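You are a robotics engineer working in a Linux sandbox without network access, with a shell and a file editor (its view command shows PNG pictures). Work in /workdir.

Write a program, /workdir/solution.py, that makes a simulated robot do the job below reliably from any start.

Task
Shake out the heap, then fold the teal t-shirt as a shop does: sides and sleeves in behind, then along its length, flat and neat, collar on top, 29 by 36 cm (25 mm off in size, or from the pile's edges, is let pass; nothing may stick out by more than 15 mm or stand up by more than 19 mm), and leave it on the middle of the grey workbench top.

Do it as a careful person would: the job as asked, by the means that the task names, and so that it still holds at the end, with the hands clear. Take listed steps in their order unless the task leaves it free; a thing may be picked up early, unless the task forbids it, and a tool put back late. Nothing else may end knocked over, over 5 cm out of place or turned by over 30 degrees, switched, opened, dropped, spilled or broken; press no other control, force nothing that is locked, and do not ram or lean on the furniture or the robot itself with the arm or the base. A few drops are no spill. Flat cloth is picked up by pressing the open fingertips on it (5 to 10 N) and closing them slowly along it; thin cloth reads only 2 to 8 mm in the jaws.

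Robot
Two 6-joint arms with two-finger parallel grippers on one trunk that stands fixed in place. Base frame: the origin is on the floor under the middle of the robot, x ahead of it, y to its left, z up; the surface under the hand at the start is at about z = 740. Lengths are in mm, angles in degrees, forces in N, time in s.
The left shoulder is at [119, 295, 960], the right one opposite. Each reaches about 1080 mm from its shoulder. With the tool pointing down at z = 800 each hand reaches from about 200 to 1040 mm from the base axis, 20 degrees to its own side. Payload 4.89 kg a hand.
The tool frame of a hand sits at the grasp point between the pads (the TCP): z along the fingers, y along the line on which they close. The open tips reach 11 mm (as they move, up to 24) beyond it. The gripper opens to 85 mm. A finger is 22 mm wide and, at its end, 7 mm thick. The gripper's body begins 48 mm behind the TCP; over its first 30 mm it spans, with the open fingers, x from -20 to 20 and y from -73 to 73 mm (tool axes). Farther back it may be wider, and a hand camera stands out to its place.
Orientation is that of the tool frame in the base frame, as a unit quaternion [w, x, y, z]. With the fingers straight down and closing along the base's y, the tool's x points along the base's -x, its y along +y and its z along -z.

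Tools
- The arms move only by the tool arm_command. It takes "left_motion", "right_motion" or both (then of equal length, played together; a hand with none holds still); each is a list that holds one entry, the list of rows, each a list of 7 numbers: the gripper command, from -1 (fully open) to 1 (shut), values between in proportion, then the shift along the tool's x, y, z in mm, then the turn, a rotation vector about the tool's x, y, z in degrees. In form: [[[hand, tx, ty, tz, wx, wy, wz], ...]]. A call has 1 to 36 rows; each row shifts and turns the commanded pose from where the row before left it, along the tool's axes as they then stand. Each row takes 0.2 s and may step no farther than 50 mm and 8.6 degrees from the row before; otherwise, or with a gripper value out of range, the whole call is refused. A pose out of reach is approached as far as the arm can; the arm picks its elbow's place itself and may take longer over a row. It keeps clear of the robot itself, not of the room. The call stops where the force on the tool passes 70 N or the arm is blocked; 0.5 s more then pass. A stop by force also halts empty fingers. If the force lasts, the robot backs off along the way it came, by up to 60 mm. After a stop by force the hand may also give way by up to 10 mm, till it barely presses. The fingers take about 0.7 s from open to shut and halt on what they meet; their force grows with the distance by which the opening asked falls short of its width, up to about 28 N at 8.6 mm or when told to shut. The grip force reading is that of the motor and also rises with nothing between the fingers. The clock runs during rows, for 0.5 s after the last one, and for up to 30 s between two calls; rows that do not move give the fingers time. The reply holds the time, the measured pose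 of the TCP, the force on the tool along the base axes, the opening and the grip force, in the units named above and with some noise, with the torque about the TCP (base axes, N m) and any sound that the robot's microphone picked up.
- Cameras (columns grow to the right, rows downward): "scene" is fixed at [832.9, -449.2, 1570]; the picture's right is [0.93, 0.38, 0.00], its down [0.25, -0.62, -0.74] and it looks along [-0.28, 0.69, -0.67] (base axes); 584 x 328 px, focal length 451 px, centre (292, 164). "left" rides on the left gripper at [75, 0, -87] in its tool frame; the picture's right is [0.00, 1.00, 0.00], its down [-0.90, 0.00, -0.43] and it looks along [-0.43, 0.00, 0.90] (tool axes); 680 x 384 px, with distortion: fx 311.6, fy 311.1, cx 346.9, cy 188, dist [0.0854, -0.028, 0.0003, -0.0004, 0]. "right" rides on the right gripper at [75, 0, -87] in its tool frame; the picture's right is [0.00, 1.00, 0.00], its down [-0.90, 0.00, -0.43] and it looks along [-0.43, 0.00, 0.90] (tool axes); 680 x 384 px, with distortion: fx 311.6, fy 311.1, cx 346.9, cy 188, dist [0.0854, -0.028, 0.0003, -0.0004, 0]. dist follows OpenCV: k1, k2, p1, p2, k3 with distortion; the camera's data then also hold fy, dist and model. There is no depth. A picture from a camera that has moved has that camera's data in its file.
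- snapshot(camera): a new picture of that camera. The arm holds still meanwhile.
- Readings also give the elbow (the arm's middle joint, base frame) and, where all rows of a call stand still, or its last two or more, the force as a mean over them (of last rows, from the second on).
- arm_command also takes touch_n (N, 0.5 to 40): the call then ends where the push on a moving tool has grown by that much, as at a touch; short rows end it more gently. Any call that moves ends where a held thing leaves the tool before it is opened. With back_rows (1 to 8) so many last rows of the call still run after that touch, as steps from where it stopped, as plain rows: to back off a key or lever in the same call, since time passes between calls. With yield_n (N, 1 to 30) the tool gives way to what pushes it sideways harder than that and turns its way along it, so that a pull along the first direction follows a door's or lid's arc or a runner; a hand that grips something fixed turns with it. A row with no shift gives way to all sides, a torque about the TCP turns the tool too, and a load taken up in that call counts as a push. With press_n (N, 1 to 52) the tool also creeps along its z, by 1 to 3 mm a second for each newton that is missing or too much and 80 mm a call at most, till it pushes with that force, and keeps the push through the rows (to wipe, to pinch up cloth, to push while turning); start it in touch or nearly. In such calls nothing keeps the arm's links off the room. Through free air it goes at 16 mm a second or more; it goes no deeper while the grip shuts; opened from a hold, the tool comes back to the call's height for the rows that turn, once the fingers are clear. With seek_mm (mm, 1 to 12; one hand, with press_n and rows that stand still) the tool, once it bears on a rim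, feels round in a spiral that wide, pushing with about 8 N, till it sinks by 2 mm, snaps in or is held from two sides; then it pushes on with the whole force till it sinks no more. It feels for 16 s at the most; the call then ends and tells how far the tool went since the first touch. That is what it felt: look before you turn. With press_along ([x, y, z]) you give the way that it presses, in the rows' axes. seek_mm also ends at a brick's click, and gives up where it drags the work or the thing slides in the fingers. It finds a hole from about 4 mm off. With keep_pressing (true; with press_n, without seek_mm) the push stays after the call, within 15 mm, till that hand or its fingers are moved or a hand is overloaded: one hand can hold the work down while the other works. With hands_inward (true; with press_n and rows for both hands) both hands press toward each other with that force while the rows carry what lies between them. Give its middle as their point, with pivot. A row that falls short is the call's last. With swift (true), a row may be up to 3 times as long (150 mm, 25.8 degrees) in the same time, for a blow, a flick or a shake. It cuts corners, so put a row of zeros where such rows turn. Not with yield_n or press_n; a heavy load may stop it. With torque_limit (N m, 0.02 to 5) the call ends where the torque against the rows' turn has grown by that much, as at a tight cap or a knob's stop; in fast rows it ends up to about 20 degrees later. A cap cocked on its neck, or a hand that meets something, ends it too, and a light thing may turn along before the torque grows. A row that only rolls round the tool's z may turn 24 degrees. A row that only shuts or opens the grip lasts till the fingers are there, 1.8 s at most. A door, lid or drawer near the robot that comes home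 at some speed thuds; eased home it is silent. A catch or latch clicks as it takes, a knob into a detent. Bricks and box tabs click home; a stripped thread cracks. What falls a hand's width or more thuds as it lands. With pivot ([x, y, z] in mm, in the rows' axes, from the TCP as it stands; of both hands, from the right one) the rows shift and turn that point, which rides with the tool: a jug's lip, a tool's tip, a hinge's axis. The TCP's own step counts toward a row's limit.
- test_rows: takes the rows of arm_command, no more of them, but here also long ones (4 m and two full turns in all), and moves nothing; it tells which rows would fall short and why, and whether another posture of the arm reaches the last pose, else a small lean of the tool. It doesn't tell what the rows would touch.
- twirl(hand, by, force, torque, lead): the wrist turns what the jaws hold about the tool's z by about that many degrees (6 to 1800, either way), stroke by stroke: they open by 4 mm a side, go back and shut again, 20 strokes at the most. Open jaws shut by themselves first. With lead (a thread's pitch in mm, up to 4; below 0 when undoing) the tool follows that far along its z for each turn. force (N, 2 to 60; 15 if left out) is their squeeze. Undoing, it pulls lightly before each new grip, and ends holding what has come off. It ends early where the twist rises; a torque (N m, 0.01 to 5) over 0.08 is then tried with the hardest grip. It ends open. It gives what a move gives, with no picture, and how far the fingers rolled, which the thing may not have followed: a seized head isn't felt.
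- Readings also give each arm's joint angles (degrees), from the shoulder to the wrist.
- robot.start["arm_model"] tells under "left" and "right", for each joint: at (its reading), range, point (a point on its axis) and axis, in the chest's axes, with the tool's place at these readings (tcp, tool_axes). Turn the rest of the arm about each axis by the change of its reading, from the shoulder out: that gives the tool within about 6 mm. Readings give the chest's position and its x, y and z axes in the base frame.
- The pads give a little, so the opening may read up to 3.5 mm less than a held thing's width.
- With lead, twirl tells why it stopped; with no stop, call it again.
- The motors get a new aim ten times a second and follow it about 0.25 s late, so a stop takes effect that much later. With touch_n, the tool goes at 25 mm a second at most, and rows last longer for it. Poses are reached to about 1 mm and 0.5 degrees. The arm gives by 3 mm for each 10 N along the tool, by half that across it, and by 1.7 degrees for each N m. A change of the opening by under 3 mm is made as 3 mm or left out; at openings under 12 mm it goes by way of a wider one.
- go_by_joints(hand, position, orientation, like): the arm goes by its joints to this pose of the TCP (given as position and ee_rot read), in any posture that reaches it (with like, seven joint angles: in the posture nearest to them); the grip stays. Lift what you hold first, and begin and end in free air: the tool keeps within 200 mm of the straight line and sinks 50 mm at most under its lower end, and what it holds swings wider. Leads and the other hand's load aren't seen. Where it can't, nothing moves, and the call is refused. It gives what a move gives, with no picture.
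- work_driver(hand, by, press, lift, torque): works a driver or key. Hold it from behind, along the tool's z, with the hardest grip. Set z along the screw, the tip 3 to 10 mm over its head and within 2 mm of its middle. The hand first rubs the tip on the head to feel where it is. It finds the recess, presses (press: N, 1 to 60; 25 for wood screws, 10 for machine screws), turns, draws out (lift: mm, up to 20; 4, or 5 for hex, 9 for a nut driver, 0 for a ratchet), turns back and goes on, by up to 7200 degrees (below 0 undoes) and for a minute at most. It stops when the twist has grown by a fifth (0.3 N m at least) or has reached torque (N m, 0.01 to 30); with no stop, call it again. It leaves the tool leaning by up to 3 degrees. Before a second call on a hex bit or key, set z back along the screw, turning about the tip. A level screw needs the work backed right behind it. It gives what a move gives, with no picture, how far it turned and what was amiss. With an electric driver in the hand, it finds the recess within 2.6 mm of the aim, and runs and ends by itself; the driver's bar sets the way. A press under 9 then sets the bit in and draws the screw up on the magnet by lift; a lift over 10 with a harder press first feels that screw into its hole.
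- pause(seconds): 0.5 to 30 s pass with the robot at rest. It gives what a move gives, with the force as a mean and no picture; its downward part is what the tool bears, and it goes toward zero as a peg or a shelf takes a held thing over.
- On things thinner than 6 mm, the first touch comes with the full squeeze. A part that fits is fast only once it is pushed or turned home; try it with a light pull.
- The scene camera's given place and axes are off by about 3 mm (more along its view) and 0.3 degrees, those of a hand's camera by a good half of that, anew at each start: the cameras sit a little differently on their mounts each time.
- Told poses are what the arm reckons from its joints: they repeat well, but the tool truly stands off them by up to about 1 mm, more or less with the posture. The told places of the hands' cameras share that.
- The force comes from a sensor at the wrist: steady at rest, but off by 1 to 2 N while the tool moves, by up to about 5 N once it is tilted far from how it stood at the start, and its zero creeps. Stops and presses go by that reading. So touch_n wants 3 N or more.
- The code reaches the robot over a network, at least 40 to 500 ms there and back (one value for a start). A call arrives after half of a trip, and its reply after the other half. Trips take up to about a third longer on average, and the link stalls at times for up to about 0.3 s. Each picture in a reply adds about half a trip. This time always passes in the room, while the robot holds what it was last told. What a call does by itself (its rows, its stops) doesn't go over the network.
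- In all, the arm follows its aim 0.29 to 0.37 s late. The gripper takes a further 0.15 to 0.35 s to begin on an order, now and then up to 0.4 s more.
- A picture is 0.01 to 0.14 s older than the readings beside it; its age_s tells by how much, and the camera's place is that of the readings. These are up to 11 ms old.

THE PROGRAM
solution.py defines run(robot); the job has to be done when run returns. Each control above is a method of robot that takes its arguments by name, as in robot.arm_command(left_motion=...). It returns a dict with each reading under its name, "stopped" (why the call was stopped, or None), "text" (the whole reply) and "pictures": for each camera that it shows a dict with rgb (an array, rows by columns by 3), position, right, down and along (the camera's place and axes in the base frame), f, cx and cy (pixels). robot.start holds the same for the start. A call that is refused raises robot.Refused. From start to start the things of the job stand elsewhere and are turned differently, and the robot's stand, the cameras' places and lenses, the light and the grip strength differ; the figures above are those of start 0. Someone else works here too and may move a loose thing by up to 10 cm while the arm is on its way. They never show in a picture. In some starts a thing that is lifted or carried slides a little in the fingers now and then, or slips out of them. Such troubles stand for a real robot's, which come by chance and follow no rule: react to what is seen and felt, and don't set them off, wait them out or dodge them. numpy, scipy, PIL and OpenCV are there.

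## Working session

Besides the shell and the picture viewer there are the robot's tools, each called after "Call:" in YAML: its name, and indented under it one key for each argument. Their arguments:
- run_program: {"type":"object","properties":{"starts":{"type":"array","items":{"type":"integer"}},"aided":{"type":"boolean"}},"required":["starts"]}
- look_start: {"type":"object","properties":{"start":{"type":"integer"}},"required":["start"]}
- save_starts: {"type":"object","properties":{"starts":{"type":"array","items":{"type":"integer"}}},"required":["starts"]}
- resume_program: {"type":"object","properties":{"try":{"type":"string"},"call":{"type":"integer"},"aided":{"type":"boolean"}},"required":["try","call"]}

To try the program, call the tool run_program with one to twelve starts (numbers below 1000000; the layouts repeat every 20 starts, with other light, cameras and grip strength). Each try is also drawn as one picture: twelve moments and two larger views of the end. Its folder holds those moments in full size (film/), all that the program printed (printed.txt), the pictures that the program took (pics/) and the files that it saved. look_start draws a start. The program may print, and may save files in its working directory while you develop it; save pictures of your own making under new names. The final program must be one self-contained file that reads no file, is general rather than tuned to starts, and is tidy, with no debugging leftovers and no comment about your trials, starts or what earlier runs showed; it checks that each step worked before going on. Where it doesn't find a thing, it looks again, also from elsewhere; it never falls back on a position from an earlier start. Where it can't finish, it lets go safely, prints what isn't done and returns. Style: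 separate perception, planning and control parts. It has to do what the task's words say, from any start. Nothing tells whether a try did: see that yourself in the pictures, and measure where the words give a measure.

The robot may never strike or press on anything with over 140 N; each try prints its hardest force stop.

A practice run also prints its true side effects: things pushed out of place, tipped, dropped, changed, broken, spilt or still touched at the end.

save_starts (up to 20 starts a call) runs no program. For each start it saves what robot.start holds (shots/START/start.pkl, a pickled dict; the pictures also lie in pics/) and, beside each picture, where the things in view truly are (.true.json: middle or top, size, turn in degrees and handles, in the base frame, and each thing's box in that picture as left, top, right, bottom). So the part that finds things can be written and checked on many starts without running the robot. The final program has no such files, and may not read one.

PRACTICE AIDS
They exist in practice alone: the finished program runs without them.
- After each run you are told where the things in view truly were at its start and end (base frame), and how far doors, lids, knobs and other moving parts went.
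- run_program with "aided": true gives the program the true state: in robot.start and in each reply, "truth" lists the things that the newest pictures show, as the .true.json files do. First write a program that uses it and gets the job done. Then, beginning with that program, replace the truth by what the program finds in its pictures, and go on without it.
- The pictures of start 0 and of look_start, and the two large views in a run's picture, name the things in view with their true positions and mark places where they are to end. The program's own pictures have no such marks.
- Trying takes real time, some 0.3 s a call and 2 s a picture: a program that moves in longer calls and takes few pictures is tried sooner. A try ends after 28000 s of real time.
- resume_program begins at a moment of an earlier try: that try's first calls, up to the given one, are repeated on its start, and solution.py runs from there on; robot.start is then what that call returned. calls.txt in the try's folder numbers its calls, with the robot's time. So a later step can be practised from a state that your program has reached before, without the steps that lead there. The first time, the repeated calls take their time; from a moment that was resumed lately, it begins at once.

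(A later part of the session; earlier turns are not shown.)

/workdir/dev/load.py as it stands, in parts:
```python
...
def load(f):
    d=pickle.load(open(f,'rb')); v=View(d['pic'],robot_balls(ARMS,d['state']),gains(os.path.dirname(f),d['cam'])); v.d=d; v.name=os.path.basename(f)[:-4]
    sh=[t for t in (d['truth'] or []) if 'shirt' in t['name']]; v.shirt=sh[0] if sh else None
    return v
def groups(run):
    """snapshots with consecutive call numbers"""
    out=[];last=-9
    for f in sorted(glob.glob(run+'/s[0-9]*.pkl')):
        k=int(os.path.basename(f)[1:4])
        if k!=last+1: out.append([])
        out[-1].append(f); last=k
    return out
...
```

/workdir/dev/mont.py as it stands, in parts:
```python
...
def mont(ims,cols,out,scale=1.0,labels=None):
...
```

View /tmp/m.png

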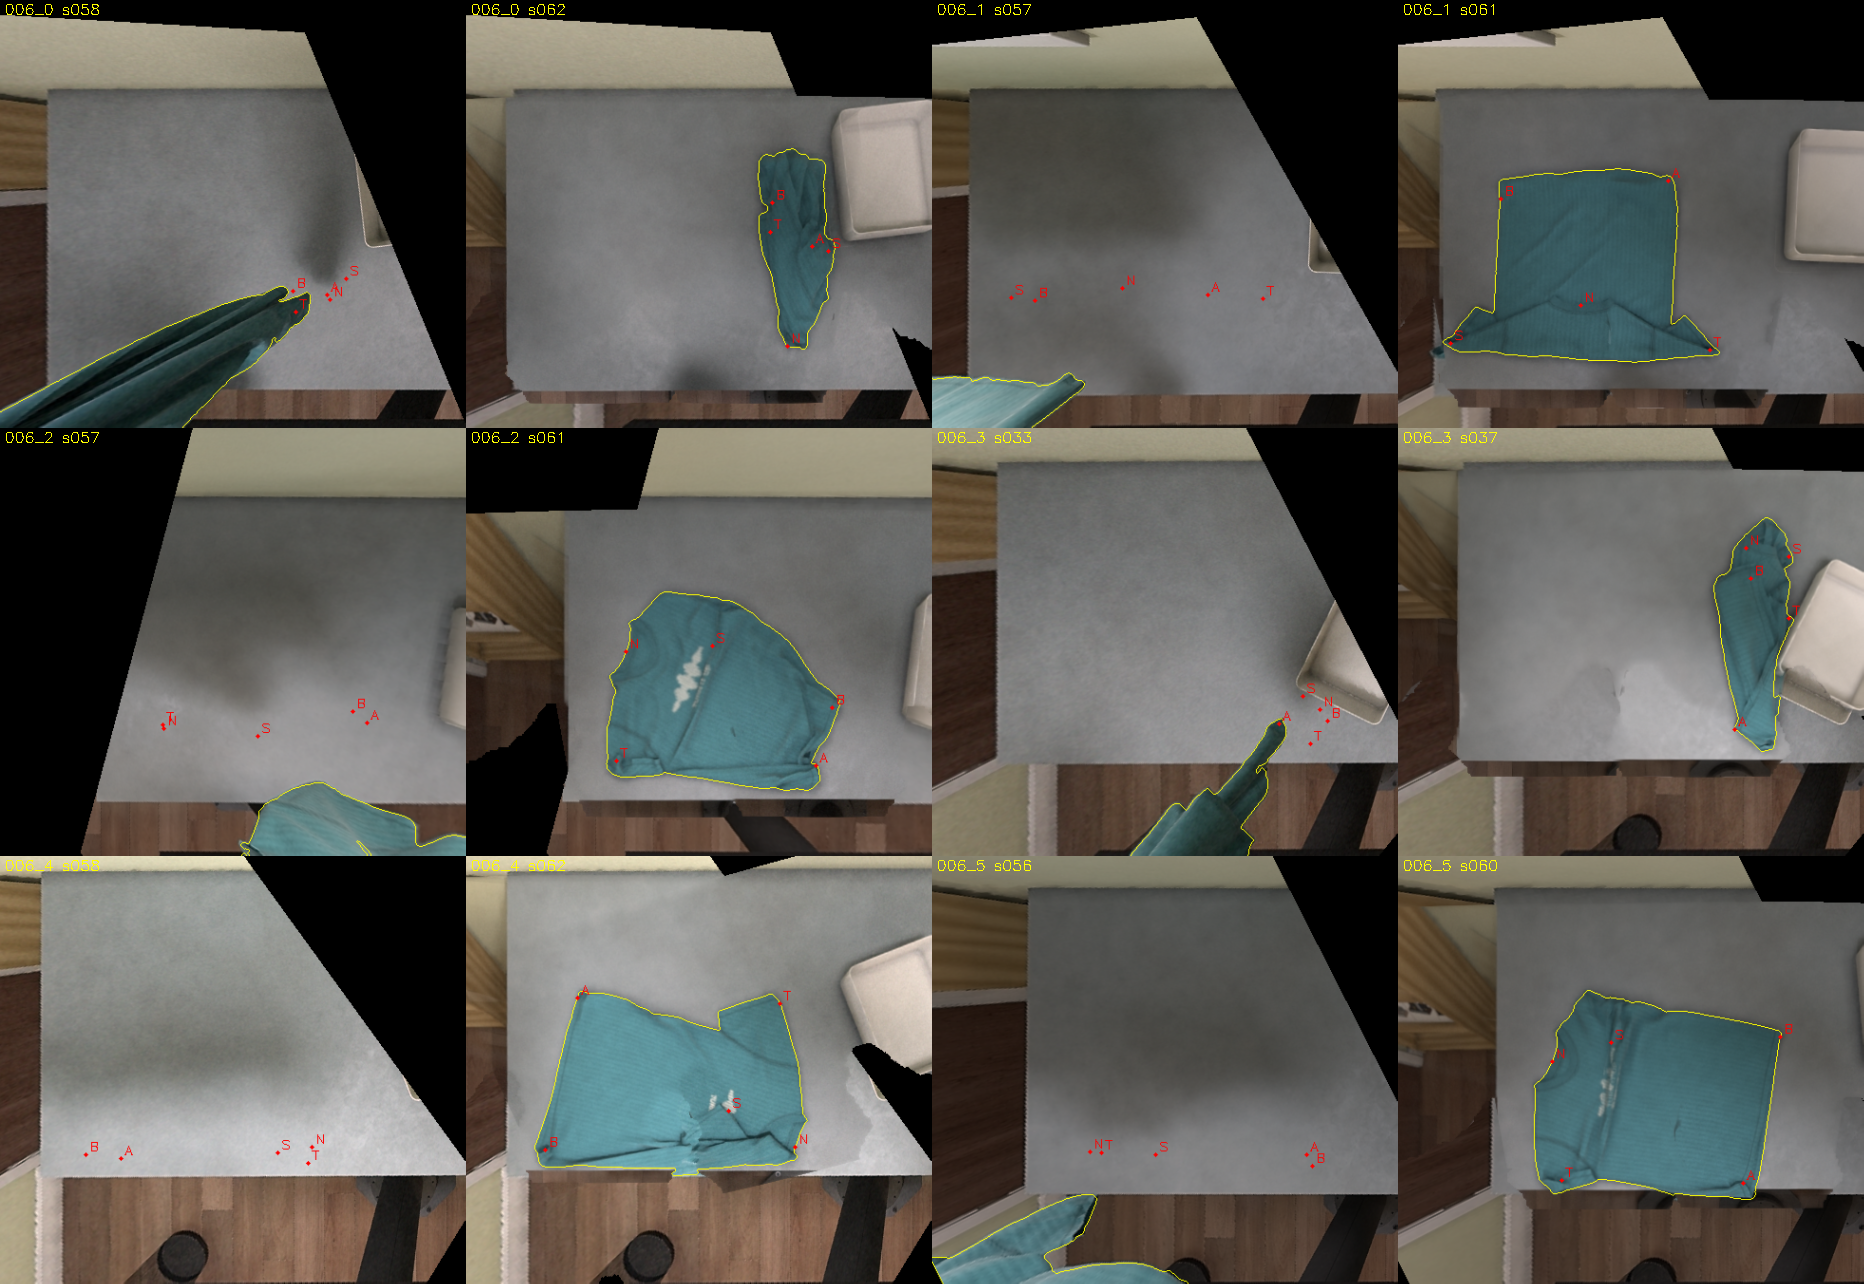

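```bash
cd /workdir/dev; sed -n '/#4[3-9]/,$p' ../runs/006_start0/log.txt | grep -v scene | cut -c1-200 | head -24; echo; sed -n '7,32p' ../runs/006_start3/log.txt | cut -c1-200; cat > t7.py <<'E'
from load import *
ims=[]
for k in (1,4,5,2):
    vs=[load(f) for f in groups('/workdir/runs/006_start%d'%k)[-1]]
    im=np.clip(vs[0].rgb[...,::-1]*1.3,0,255).astype(np.uint8); ims.append(im[0:330,130:640])
mont(ims,2,'/tmp/m.png',1.9)
E
python3 t7.py
```

```text
  #43 [ 855 +21] t=111.0 (+2.5, 7 rows) {'swift': True} L [396, 828, 1420] F[0.8, -0.9, -0.4] w4.4 g28 R [400, 252, 1418] F[0.9, 2.8, -1.1] w4.4 g27 
  #44 [ 890 +35] t=116.0 (+5.0, 25 rows) {'touch_n': 5} R [400, 162, 1416] F[1.0, 5.3, -0.2] w4.8 g28 stopped in row 11 (right hand): the force on the tool changed by as much as was asked; the command
taut 652.6
  #45 [ 930 +40] t=120.9 (+4.9, 20 rows) {'swift': True} L [380, 830, 811] F[0.3, -2.3, 0.3] w4.4 g28 R [381, 170, 810] F[0.1, 3.0, 0.5] w4.4 g28 
  #46 [ 944 +14] t=123.1 (+2.2, 3 rows)  L [381, 830, 813] F[0.4, 0.5, -0.6] w60.5 g0 
  #47 [ 961 +17] t=125.5 (+2.4, 7 rows) {'swift': True} L [463, 634, 1286] F[0.3, 0.2, 0.1] w85.3 g0 
  #48 snap left oc [[380, 843, 759], [598, 721, 756], [526, 181, 741], [538, 446, 741]] neck [390, 182, 802] open 0.38 top 802
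third [575.07841178 698.94007117] -159.1045567166974
pinch {'left': [575.0, 699.0, 762.0, -0.0, -0.0, 201.0]}
  #50 [ 984 +16] t=129.0 (+3.5, 6 rows) {'swift': True} L [575, 700, 776] F[0.3, 0.5, 0.1] w45.1 g0 
  #51 [ 994 +9] t=130.5 (+1.5, 3 rows) {'press_n': 7} L [575, 700, 767] F[0.0, 0.4, 0.3] w45.1 g0 
  #52 [1003 +9] t=132.0 (+1.5, 3 rows) {'press_n': 7} L [575, 700, 764] F[-1.5, -0.5, 9.1] w46.0 g2 
  #53 [1057 +54] t=140.3 (+8.3, 6 rows) {'press_n': 7} L [575, 700, 767] F[-0.3, 0.3, 7.1] w3.1 g10 
  #54 [1084 +27] t=143.6 (+3.3, 7 rows) {'swift': True} L [501, 517, 1478] F[0.5, -0.3, 0.1] w3.1 g9 R [501, 88, 1479] F[1.9, 1.0, -1.1] w4.4 g27 
  #55 [1114 +31] t=148.5 (+4.9, 16 rows) {'touch_n': 5} L [502, 598, 1479] F[0.5, -1.1, -0.4] w3.1 g10 R [501, 7, 1479] F[1.5, 1.1, -1.3] w4.4 g28 
  #56 [1137 +22] t=152.1 (+3.6, 16 rows) {'touch_n': 5} L [502, 670, 1481] F[0.8, 0.4, 0.3] w0.0 g0 R [501, -64, 1477] F[1.1, 0.3, -2.1] w4.4 g28 stopped in row 15 (left hand): the held thing left the
taut 727.6999999999999
  #57 [1157 +20] t=155.5 (+3.4, 12 rows) {'swift': True} L [479, 818, 1560] F[0.4, 0.0, 0.9] w0.0 g0 R [480, 91, 1561] F[0.9, 0.8, -1.5] w4.4 g27 
  #59 [1197 +36] t=160.0 (+4.5, 10 rows) {'swift': True} L [383, 819, 779] F[0.1, 0.5, -0.2] w0.0 g0 R [382, 94, 780] F[0.9, 0.4, 0.6] w4.0 g28 
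  #60 [1220 +23] t=163.3 (+3.3, 3 rows)  L [382, 818, 781] F[0.0, 0.4, -0.1] w59.6 g0 R [382, 94, 782] F[0.3, 0.3, -0.1] w60.5 g0 
  #61 [1232 +12] t=165.8 (+2.5, 8 rows) {'swift': True} L [467, 633, 1285] F[0.9, 0.4, -0.1] w85.3 g0 R [466, 227, 1284] F[0.4, 0.7, -0.3] w85.3 g0 
  #62 snap left oc [[628, 65, 743], [743, 171, 742], [615, 23, 741], [665, 174, 741]] neck [366, 129, 757] open 0.22 top 815
  #63 snap right oc [[628, 65, 743], [743, 171, 742], [615, 23, 741], [665, 174, 741]] neck [366, 129, 757] open 0.22 top 815

  #5 [  15 +9] t=6.1 (+3.2, 6 rows) {'swift': True} L [628, 232, 775] F[0.0, 0.4, -0.3] w45.1 g0 R [450, -226, 1150] F[-0.3, 0.5, 0.0] w85.2 g0 
  #6 [  28 +14] t=7.4 (+1.3, 3 rows) {'press_n': 7} L [628, 233, 766] F[0.4, 0.0, 0.2] w45.1 g0 
  #7 [  41 +13] t=8.8 (+1.4, 3 rows) {'press_n': 7} L [628, 233, 761] F[-3.1, 1.2, 10.3] w45.6 g1 
  #8 [ 140 +99] t=21.1 (+12.3, 6 rows) {'press_n': 7} L [628, 233, 764] F[-0.5, 0.2, 6.0] w1.2 g0 
  #9 [ 152 +11] t=26.0 (+4.9, 19 rows) {'swift': True} L [561, 210, 1638] F[1.8, 2.2, -0.9] w0.0 g28 R [486, -124, 1164] F[-0.2, 0.4, 0.2] w85.2 g0 
  #10 snap right oc [[847, 171, 742], [815, 189, 741], [845, 253, 770], [844, 239, 744]] neck [687, 235, 816] open 0.12 top 875
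hang length 940.8362323759623 z 696.7637676240377
  #11 [ 155 +2] t=29.8 (+3.8, 10 rows) {'swift': True} L [561, 731, 1251] F[0.7, 0.7, -1.1] w0.0 g28 R [514, 156, 1047] F[-0.5, 0.6, 0.2] w85.2 g0 
  #12 snap right oc [[847, 171, 742], [815, 189, 741], [845, 253, 770], [844, 239, 744]] neck [687, 235, 816] open 0.12 top 875
  #13 snap scene oc [[847, 171, 742], [815, 189, 741], [845, 253, 770], [844, 239, 744]] neck [687, 235, 816] open 0.12 top 875
tip [838.5319944  132.26151108] 111.9419430484667
pinch {'right': [840.0, 123.0, 764.0, -3.0, 25.0, 97.0]}
  #14 [ 168 +11] t=33.0 (+3.2, 5 rows) {'swift': True} R [839, 124, 778] F[0.5, -0.1, 0.5] w45.1 g0 
  #15 [ 178 +10] t=34.3 (+1.3, 3 rows) {'press_n': 7} R [839, 127, 771] F[0.3, -0.4, 2.9] w45.1 g0 
  #16 [ 186 +8] t=35.6 (+1.3, 3 rows) {'press_n': 7} R [839, 128, 770] F[0.3, -1.1, 5.2] w45.6 g0 
  #17 [ 263 +77] t=43.1 (+7.5, 6 rows) {'press_n': 7} R [839, 129, 772] F[-0.1, -1.4, 6.3] w6.0 g14 
  #18 [ 296 +33] t=46.4 (+3.3, 8 rows) {'swift': True} L [538, 780, 1419] F[1.2, 1.2, -1.3] w0.0 g29 R [538, -28, 1417] F[0.1, 0.2, -0.9] w4.0 g36 
  #19 [ 367 +71] t=58.0 (+11.6, 25 rows) {'touch_n': 5} R [535, -278, 1416] F[0.0, 0.7, -0.7] w4.0 g36 
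taut 1048.1
  #20 [ 416 +48] t=63.1 (+5.1, 21 rows) {'swift': True} L [448, 778, 810] F[0.2, 0.0, -0.2] w0.0 g29 R [448, -267, 810] F[0.6, 0.3, -0.1] w3.6 g36 
  #21 [ 433 +17] t=65.2 (+2.1, 3 rows)  L [449, 778, 812] F[-0.2, 0.0, -0.4] w60.8 g0 
  #22 [ 450 +17] t=67.1 (+1.9, 6 rows) {'swift': True} L [608, 601, 1285] F[1.2, 1.5, -0.2] w85.2 g0 
  #23 snap left oc [[512, -246, 818], [868, -356, 761], [704, -302, 784], [771, -242, 821]] neck [828, -239, 774] open 0.22 top 869
  #24 snap scene oc [[512, -246, 818], [868, -356, 761], [704, -302, 784], [771, -242, 821]] neck [828, -239, 774] open 0.22 top 869
third [ 561.55708588 -207.64098994] -167.63093847407453
pinch {'left': [562.0, -208.0, 762.0, 0.0, 0.0, 12.0]}
```

View /tmp/m.png

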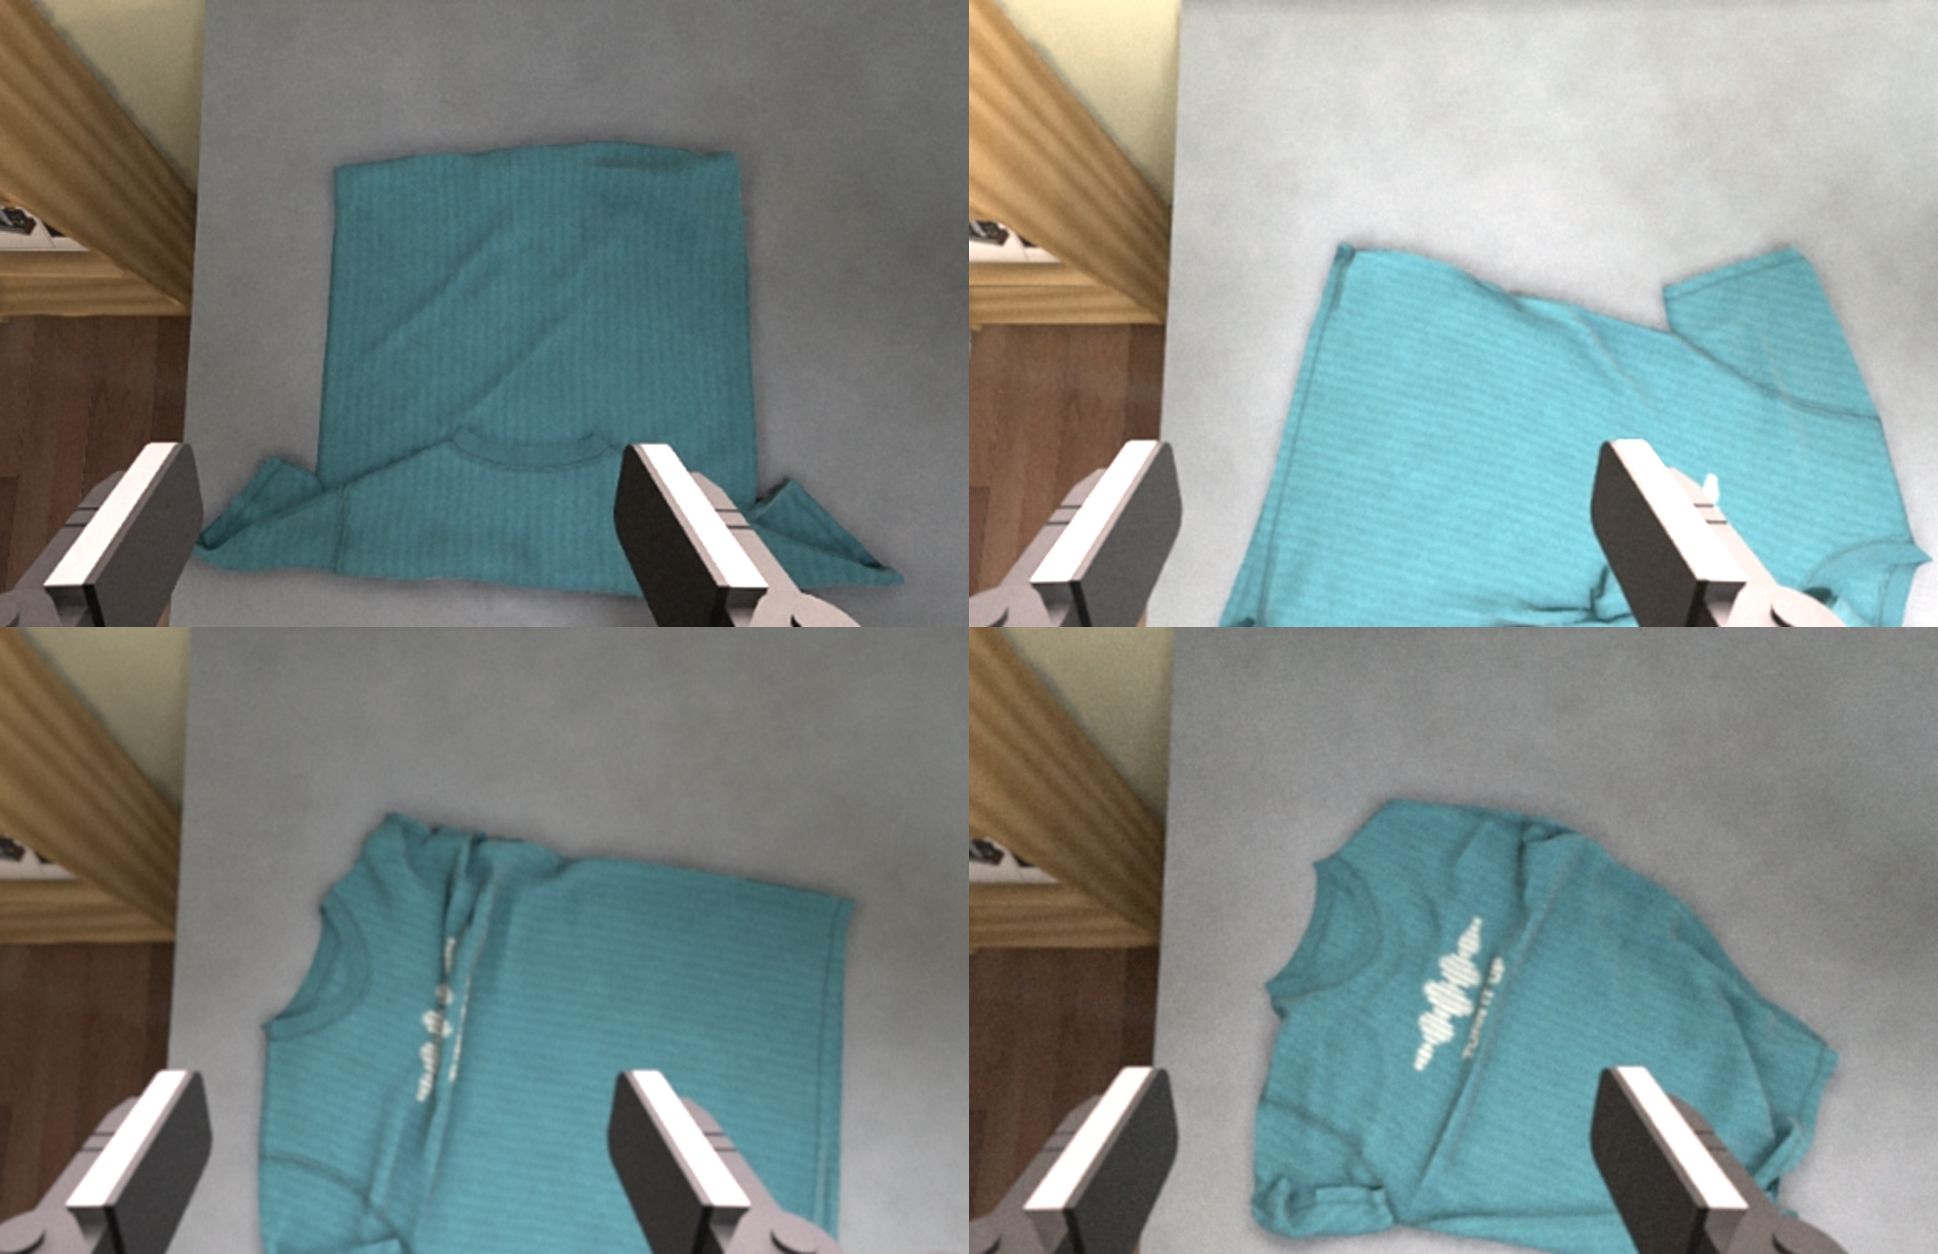

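```bash
cd /workdir; ls; ls dev dev/parts runs; wc -l dev/parts/*.py dev/e2.py; cat dev/build.py dev/devlog.py
```

```text
dev
pics
runs
shots
solution.py
start0
dev:
__pycache__
build.py
devlog.py
e1.py
e2.py
fake.py
lib0.py
load.py
mont.py
parts
show.py
sol.py
t1.py
t2.py
t3.py
t4.py
t5.py
t6.py
t7.py

dev/parts:
a_geometry.py
b_view.py
c_bench.py
d_tips.py
k_poses.py
m_control.py

runs:
002_start6
003_start6
004_start1
004_start2
004_start6
005_start0
005_start1
005_start12
005_start13
005_start14
005_start15
005_start2
005_start3
005_start4
005_start5
005_start7
005_start8
006_start0
006_start1
006_start2
006_start3
006_start4
006_start5
  107 dev/parts/a_geometry.py
  153 dev/parts/b_view.py
   70 dev/parts/c_bench.py
   25 dev/parts/d_tips.py
   64 dev/parts/k_poses.py
   81 dev/parts/m_control.py
   97 dev/e2.py
  597 total
"""build.py EXP : solution.py = parts + experiment file (development build)"""
import sys,glob
src=''.join(open(f).read() for f in sorted(glob.glob('/workdir/dev/parts/*.py')))
open('/workdir/dev/sol.py','w').write(src)
if len(sys.argv)>1:
    src+='\n\nimport sys; sys.path.insert(0,"/workdir/dev")\nfrom devlog import Logged\n'+open(sys.argv[1]).read()
    open('/workdir/solution.py','w').write(src)
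"""Development only: wraps the robot to log calls, pictures and truth."""
import time,pickle,numpy as np
class Logged:
    def __init__(s,robot):
        s._r=robot; s.Refused=robot.Refused; s.t0=time.time(); s.n=0; s.k=0
        s.start=dict(robot.start); s.last=s.start; s.truth=s.start.get('truth')
        if 'arm_model' not in s.start:
            s.start['arm_model']=pickle.load(open('/workdir/shots/0/start.pkl','rb'))['arm_model']
    def shirt(s):
        sh=[t for t in (s.truth or []) if 'shirt' in t['name']]
        return sh[0] if sh else None
    def __getattr__(s,name):
        f=getattr(s._r,name)
        def g(**kw):
            t=time.time(); r=f(**kw); s.k+=1
            if r.get('truth'): s.truth=r['truth']
            if name=='snapshot':
                cam=kw['camera']
                pickle.dump(dict(pic=r['pictures'][cam],truth=r.get('truth'),state={k:v for k,v in s.last.items() if k not in('pictures','text')},cam=cam),open('s%03d_%s.pkl'%(s.k,cam),'wb'))
                sh=s.shirt()
                log('  #%d snap'%s.k,cam,'' if not sh or not r.get('truth') else 'oc %s neck %s open %.2f top %d'%(np.array(sh['own_corners'],int).tolist(),np.array(sh['neck'],int).tolist(),sh['lies_open'],sh['top_z']))
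            elif 'time' in r:
                hs=[h for h in('left','right') if h+'_motion' in kw]
                log('  #%d [%4.0f +%.0f] t=%.1f (+%.1f, %s rows)'%(s.k,time.time()-s.t0,time.time()-t,r['time'],r['time']-s.last.get('time',0),len(kw[hs[0]+'_motion'][0]) if hs else name),{k:v for k,v in kw.items() if 'motion' not in k} or '',*['%s %s F%s w%.1f g%.0f'%(h[0].upper(),np.round(r[h+'_position']).astype(int).tolist(),r[h+'_wrist_force'],r[h+'_width'],r[h+'_grasp_force']) for h in hs],r['stopped'] or '',*[l for l in r['text'].split('\n') if not l.startswith(('left_','right_','time','chest','left joints','right joints','stopped'))])
                s.last=r
            return r
        return g
def log(*a):
    with open('log.txt','a') as f: print(*a,file=f)
```

```bash
cd /workdir/dev; cat parts/a_geometry.py parts/b_view.py parts/c_bench.py
```

```text
import cv2
import numpy as np
from scipy import ndimage, optimize
from scipy.spatial.transform import Rotation

HANDS = ("left", "right")


# =============================================================================
# Geometry and kinematics
# =============================================================================
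# A pose is [x, y, z, lean_x, lean_y, yaw]: the TCP, the horizontal way in which
# the fingers lean from straight down (its length is the angle) and the turn
# about the vertical. At yaw 0 the jaws close along y, camera towards the robot.

def vec(*values):
    return np.array(values, float)


def norm(v):
    return float(np.linalg.norm(v))


def unit(v):
    return np.asarray(v, float) / max(norm(v), 1e-9)


def heading(degrees):
    return vec(np.cos(np.radians(degrees)), np.sin(np.radians(degrees)))


def bearing(v):
    return float(np.degrees(np.arctan2(v[1], v[0])))


def wrap(angle, period=360.0):
    return (angle + period / 2) % period - period / 2


def turn(rotvec_degrees):
    return Rotation.from_rotvec(np.radians(rotvec_degrees)).as_matrix()


def tool_axes(pose):
    return turn([pose[4], -pose[3], 0]) @ turn([0, 0, pose[5]]) @ np.diag([-1.0, 1.0, -1.0])


def lean_and_yaw(axes):
    z = axes[:, 2]
    lean = unit(z[:2]) * np.degrees(np.arccos(np.clip(-z[2], -1, 1)))
    upright = turn([lean[1], -lean[0], 0]).T @ axes
    return lean, bearing(-upright[:2, 0])


def tip_depth(opening):
    """How far the fingertips reach beyond the TCP at this opening."""
    return float(np.sqrt(57.15 ** 2 - (opening / 2 - 5.4) ** 2) - 32.9)


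class Arm:
    """The kinematics of one arm, from the robot's own model of it."""

    def __init__(self, hand, model, chest):
        self.side = 1.0 if hand == "left" else -1.0
        self.at = np.array(model["at"], float)
        self.points = np.array(model["point"], float) + chest
        self.axes = np.array(model["axis"], float)
        self.tcp = np.array(model["tcp"], float) + chest
        self.base = self.points[0]
        p, across = self.points, self.axes[1]
        self.span = sum(norm(np.cross(b - a, across)) for a, b in ((p[1], p[3]), (p[3], p[4])))
        self.offset = abs((p[5] - p[0]) @ across)
        self.wrist = abs((p[6] - p[5]) @ self.axes[5])
        self.tool = norm(self.tcp - p[5] - self.axes[5] * ((p[6] - p[5]) @ self.axes[5]))

    def azimuth(self, point):
        """The bearing of the arm's plane when its wrist stands over this point."""
        d = np.asarray(point[:2]) - self.base[:2]
        return bearing(d) + self.side * np.degrees(np.arcsin(min(1.0, self.offset / norm(d))))

    def links(self, pose):
        """The two wrist centres and the roll joint's angle at this pose."""
        axes = tool_axes(pose)
        outer = pose[:3] - self.tool * axes[:, 2]
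        azimuth = self.azimuth(outer)
        across = vec(*heading(azimuth + 90), 0)
        forward = unit(np.cross(axes[:, 2], across))
        inner = outer - self.wrist * forward + self.side * self.offset * across
        roll = np.degrees(np.arctan2(axes[:, 0] @ np.cross(axes[:, 2], forward), -axes[:, 0] @ forward))
        return inner, outer, roll + 360 * round((pose[5] - azimuth - roll) / 360), abs(axes[:, 2] @ across)

    def reaches(self, pose, spare=12.0):
        inner, outer, roll, skew = self.links(pose)
        return (215 < norm(inner - self.base) < self.span - spare and abs(roll) < 171 and skew < 0.93
                and norm((outer - self.base)[:2]) > 290)

    def skeleton(self, angles):
        """Points along the arm, from its base to the TCP, at these joint angles."""
        points, axes = np.vstack([self.points, self.tcp]), self.axes.copy()
        for i, change in enumerate(np.array(angles) - self.at):
            rotation = turn(axes[i] * change)
            points[i + 1:] = (points[i + 1:] - points[i]) @ rotation.T + points[i]
            axes[i + 1:] = axes[i + 1:] @ rotation.T
        across = axes[1]
        elbow = points[3] + across * ((points[1] - points[3]) @ across)
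        knuckle = points[5] + axes[5] * ((points[6] - points[5]) @ axes[5])
        return np.array([points[0], points[1], elbow, points[3], points[4], points[5], knuckle, points[7]])


# =============================================================================
# Perception: pictures and the plan view made from them
# =============================================================================

CELL = 2.5
MAP_X, MAP_Y = np.arange(1450, 50, -CELL), np.arange(1150, -750, -CELL)
GRID = np.stack(np.meshgrid(MAP_X, MAP_Y, indexing="ij"), -1)


def to_cell(points):
    """Base (x, y) to the plan view's (column, row)."""
    return (vec(MAP_X[0], MAP_Y[0]) - np.asarray(points)[..., :2])[..., ::-1] / CELL


def to_base(cells):
    return vec(MAP_X[0], MAP_Y[0]) - np.asarray(cells, float)[..., ::-1] * CELL


def sample(image, points):
    cells = to_cell(points)
    return ndimage.map_coordinates(np.asarray(image, np.float32), [cells[..., 1], cells[..., 0]], order=1)


def disc(radius):
    size = 2 * int(round(radius / CELL)) + 1
    return cv2.getStructuringElement(cv2.MORPH_ELLIPSE, (size, size))


def morph(mask, operation, radius):
    return cv2.morphologyEx(mask.astype(np.uint8), operation, disc(radius)) > 0


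def largest_blob(mask):
    count, labels, stats, _ = cv2.connectedComponentsWithStats(mask.astype(np.uint8))
    return labels == 1 + np.argmax(stats[1:, cv2.CC_STAT_AREA]) if count > 1 else mask > 0


def filled(polygon):
    mask = np.zeros(GRID.shape[:2], np.uint8)
    cv2.fillPoly(mask, [np.round(to_cell(polygon) * 8).astype(np.int32)], 1, shift=3)
    return mask > 0


class View:
    """One picture with its camera, and which of its pixels the robot hides."""

    def __init__(self, picture, balls, gains=(1.0, 1.0, 1.0)):
        self.rgb = np.asarray(picture["rgb"], np.float32) * np.float32(gains)
        self.eye = np.array(picture["position"], float)
        self.axes = np.array([picture["right"], picture["down"], picture["along"]], float)
        self.focal = vec(picture["f"], picture.get("fy", picture["f"]))
        self.centre = vec(picture["cx"], picture["cy"])
        self.dist = np.array(picture.get("dist", np.zeros(5)), float)
        self.on_hand = "dist" in picture
        self.free = self._free_pixels(balls)

    def project(self, points):
        d = (np.asarray(points, np.float32) - self.eye.astype(np.float32)) @ self.axes.T.astype(np.float32)
        x, y = d[..., 0] / np.maximum(d[..., 2], 1), d[..., 1] / np.maximum(d[..., 2], 1)
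        k1, k2, p1, p2, k3 = self.dist.tolist()
        r2 = np.minimum(x * x + y * y, 2.0)
        gain = 1 + r2 * (k1 + r2 * (k2 + r2 * k3))
        u = x * gain + 2 * p1 * x * y + p2 * (r2 + 2 * x * x)
        v = y * gain + 2 * p2 * x * y + p1 * (r2 + 2 * y * y)
        pixels = np.stack([u, v], -1) * self.focal + self.centre
        return np.where(((d[..., 2] > 1) & (r2 < 2.0))[..., None], pixels, -99).astype(np.float32)

    def rays(self, pixels):
        flat = ((np.asarray(pixels, float) - self.centre) / self.focal).reshape(-1, 1, 2)
        flat = cv2.undistortPoints(flat, np.eye(3), self.dist)[:, 0]
        rays = np.column_stack([flat, np.ones(len(flat))]) @ self.axes
        return rays / np.linalg.norm(rays, axis=1, keepdims=True)

    def _free_pixels(self, balls):
        height, width = self.rgb.shape[:2]
        pixels = np.stack(np.meshgrid(np.arange(1.5, width, 4), np.arange(1.5, height, 4)), -1)
        towards = balls[:, :3] - self.eye
        distance = np.linalg.norm(towards, axis=1)
        apart = distance > balls[:, 3] + 15
        cosine = self.rays(pixels) @ (towards / distance[:, None])[apart].T
        hidden = (cosine > np.sqrt(1 - (balls[apart, 3] / distance[apart]) ** 2)).any(1)
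        free = (~hidden).reshape(pixels.shape[:2]).astype(np.float32)
        return cv2.resize(free, (width, height)) > 0.9

    def grey_gains(self, centre, height):
        """The colour gains that make the bench top round this place look grey."""
        spots = GRID[::4, ::4][np.linalg.norm(GRID[::4, ::4] - centre, axis=-1) < 400]
        pixels = np.round(self.project(np.column_stack([spots, np.full(len(spots), height)]))).astype(int)
        pixels = pixels[((pixels >= 0) & (pixels < self.free.shape[::-1])).all(1)]
        pixels = pixels[self.free[pixels[:, 1], pixels[:, 0]]]
        colours = self.rgb[pixels[:, 1], pixels[:, 0]] + 1 if len(pixels) > 100 else self.rgb[self.free] + 1
        return np.median(colours[:, 1:2] / colours, axis=0)

    def tealness(self):
        """Per pixel: about 0 on anything grey, about 1 on the shirt."""
        smooth = cv2.GaussianBlur(self.rgb, (0, 0), 0.7) + 4
        cool = np.minimum(smooth[..., 1], smooth[..., 2] + 10)
        tint = 1 - smooth[..., 0] / cool
        teal = tint[self.free & (cool > 50) & (tint > 0.28)]
        return tint / (np.median(teal) if len(teal) > 300 else 0.42)

    def plan(self, height):
        """Where each cell of the plan view at this height lies in the picture, and its weight."""
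        points = np.dstack([GRID, np.full(GRID.shape[:2], height)]).astype(np.float32)
        pixels = self.project(points)
        border = cv2.distanceTransform(np.pad(self.free[1:-1, 1:-1], 1).astype(np.uint8), cv2.DIST_L2, 3)
        fade = cv2.remap(np.minimum(border / 12, 1), pixels, None, cv2.INTER_LINEAR)
        distance = np.linalg.norm(points - self.eye.astype(np.float32), axis=-1)
        sharpness = (self.focal[0] / distance) ** 2 * ((self.eye[2] - height) / distance) ** 3
        return pixels, (fade * sharpness * (1.0 if self.on_hand else 0.1)).astype(np.float32)


def robot_balls(arms, readings):
    """Spheres (x, y, z, radius) that together cover both arms and grippers."""
    balls = []
    for hand, arm in arms.items():
        chain = arm.skeleton(readings[hand + "_joint angles"])
        for a, b, radius in zip(chain[:-2], chain[1:-1], (85, 75, 80, 62, 65, 65)):
            balls += [[*(a + (b - a) * t), radius] for t in np.linspace(0, 1, int(norm(b - a) / 40) + 2)]
        w, x, y, z = readings[hand + "_ee_rot"]
        axes, jaw = Rotation.from_quat([x, y, z, w]).as_matrix(), readings[hand + "_width"] / 2
        tip = tip_depth(2 * jaw)
        parts = [(0, 0, -190, 50), (0, 0, -150, 50), (0, 0, -110, 48), (75, 0, -95, 38), (40, 0, -120, 30)]
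        for side in (-1, 1):
            parts += [(x, side * (jaw + 4), tip - back, 7.5) for x in (-7, 7) for back in (4, 12, 20, 28, 36)]
            parts += [(0, side * (jaw + out), tip - back, radius) for out, back, radius in
                      ((8, 22, 11), (12, 36, 14), (14, 50, 19), (28, 52, 17), (0, 60, 22), (30, 70, 22))]
        balls += [[*(readings[hand + "_position"] + axes @ part[:3]), part[3]] for part in np.array(parts)]
    return np.array(balls)


class PlanView:
    """Several views merged into one map of the bench top, seen from straight above."""

    def __init__(self, views, height):
        self.views, self.height = views, height
        self.layers = [view.plan(height) for view in views]
        self.weight = sum(weight for _, weight in self.layers)
        self.seen = self.weight > 1e-4
        self.teal = self.merge([np.clip(view.tealness(), -0.3, 1.3) for view in views])

    def merge(self, images):
        total = 0
        for image, (pixels, weight) in zip(images, self.layers):
            flat = cv2.remap(np.asarray(image, np.float32), pixels, None, cv2.INTER_LINEAR)
            total = total + (flat.T * (weight / np.maximum(self.weight, 1e-9)).T).T
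        return total

    def cloth(self):
        mask = morph(self.teal > 0.5, cv2.MORPH_OPEN, 3)
        return ndimage.binary_fill_holes(largest_blob(morph(mask, cv2.MORPH_CLOSE, 3)))


# =============================================================================
# Perception: the bench and what else stands on it
# =============================================================================

class Bench:
    """The bench top: its edges in the base frame, its height, and the part that is free."""

    def __init__(self, near, far, right, left, top):
        self.near, self.far, self.right, self.left, self.top = near, far, right, left, top
        self.middle = vec(near + far, right + left) / 2
        self.things = np.zeros((0, 2))

    def area(self, margin=0.0):
        return ((GRID[..., 0] > self.near + margin) & (GRID[..., 0] < self.far - margin)
                & (GRID[..., 1] > self.right + margin) & (GRID[..., 1] < self.left - margin))

    def free_from(self, low=-np.inf, high=np.inf):
        """The y at which the free part of the top begins, for x between these bounds."""
        blocking = self.things[(self.things[:, 0] > low) & (self.things[:, 0] < high)]
        return max(self.right, blocking[:, 1].max(initial=-np.inf))


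def colour_steps(plan, axis):
    """How sharply the colour changes along one axis of the plan view; nan where nothing is seen."""
    total, weights = 0, 0
    for view, (pixels, weight) in zip(plan.views, plan.layers):
        flat = cv2.GaussianBlur(cv2.remap(np.log(view.rgb + 8), pixels, None, cv2.INTER_LINEAR), (0, 0), 1.2)
        change = np.roll(flat, 3, axis) - np.roll(flat, -3, axis)
        shade = change.mean(-1, keepdims=True)
        usable = morph(weight > 1e-4, cv2.MORPH_ERODE, 15) * (1.0 if view.on_hand else 0.3)
        total = total + usable * (0.5 * np.abs(shade[..., 0]) + 2 * np.linalg.norm(change - shade, axis=-1))
        weights = weights + usable
    return np.where(weights > 0, total / np.maximum(weights, 1e-6), np.nan)


def find_bench(plan, inside):
    """The bench round this point of it, by the first long straight edge to each side; None if one is unseen."""
    def edge(steps, places, across, band, start, way):
        lines = steps[:, (across > band[0]) & (across < band[1])]
        enough = np.isfinite(lines).sum(1) > 40
        strength = np.zeros(len(places))
        strength[enough] = np.nanpercentile(lines[enough], 35, axis=1)
        order = np.argsort(way * places)
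        order = order[way * (places[order] - start) > 200]
        hits = np.flatnonzero(strength[order] > 0.13)
        if not len(hits):
            return None
        close = order[hits[0]:hits[0] + 8]
        return float(np.average(places[close], weights=np.maximum(strength[close] - strength[close].max() / 2, 0)))

    along_x, along_y = colour_steps(plan, 0), colour_steps(plan, 1).T
    band = (inside[1] - 250, inside[1] + 500)
    near, far = (edge(along_x, MAP_X, MAP_Y, band, inside[0], way) for way in (-1, 1))
    if near is None or far is None:
        return None
    right, left = (edge(along_y, MAP_Y, MAP_X, (near + 20, far - 20), inside[1], way) for way in (-1, 1))
    return None if right is None or left is None else Bench(near, far, right, left, plan.height)


def find_things(views, bench):
    """Outline points of whatever else stands on the bench, to the right of the shirt."""
    plan = PlanView([view for view in views if view.on_hand], bench.top + 35)
    steps = np.fmax(colour_steps(plan, 0), colour_steps(plan, 1))
    shirt = morph(plan.teal > 0.25, cv2.MORPH_DILATE, 40)
    edges = (np.nan_to_num(steps) > 0.11) & bench.area(45) & ~shirt & (GRID[..., 1] < bench.middle[1] - 100)
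    count, labels, stats, _ = cv2.connectedComponentsWithStats(edges.astype(np.uint8))
    long = [i for i in range(1, count) if max(stats[i, 2:4]) * CELL > 110]
    return GRID[np.isin(labels, long)][::5]
```

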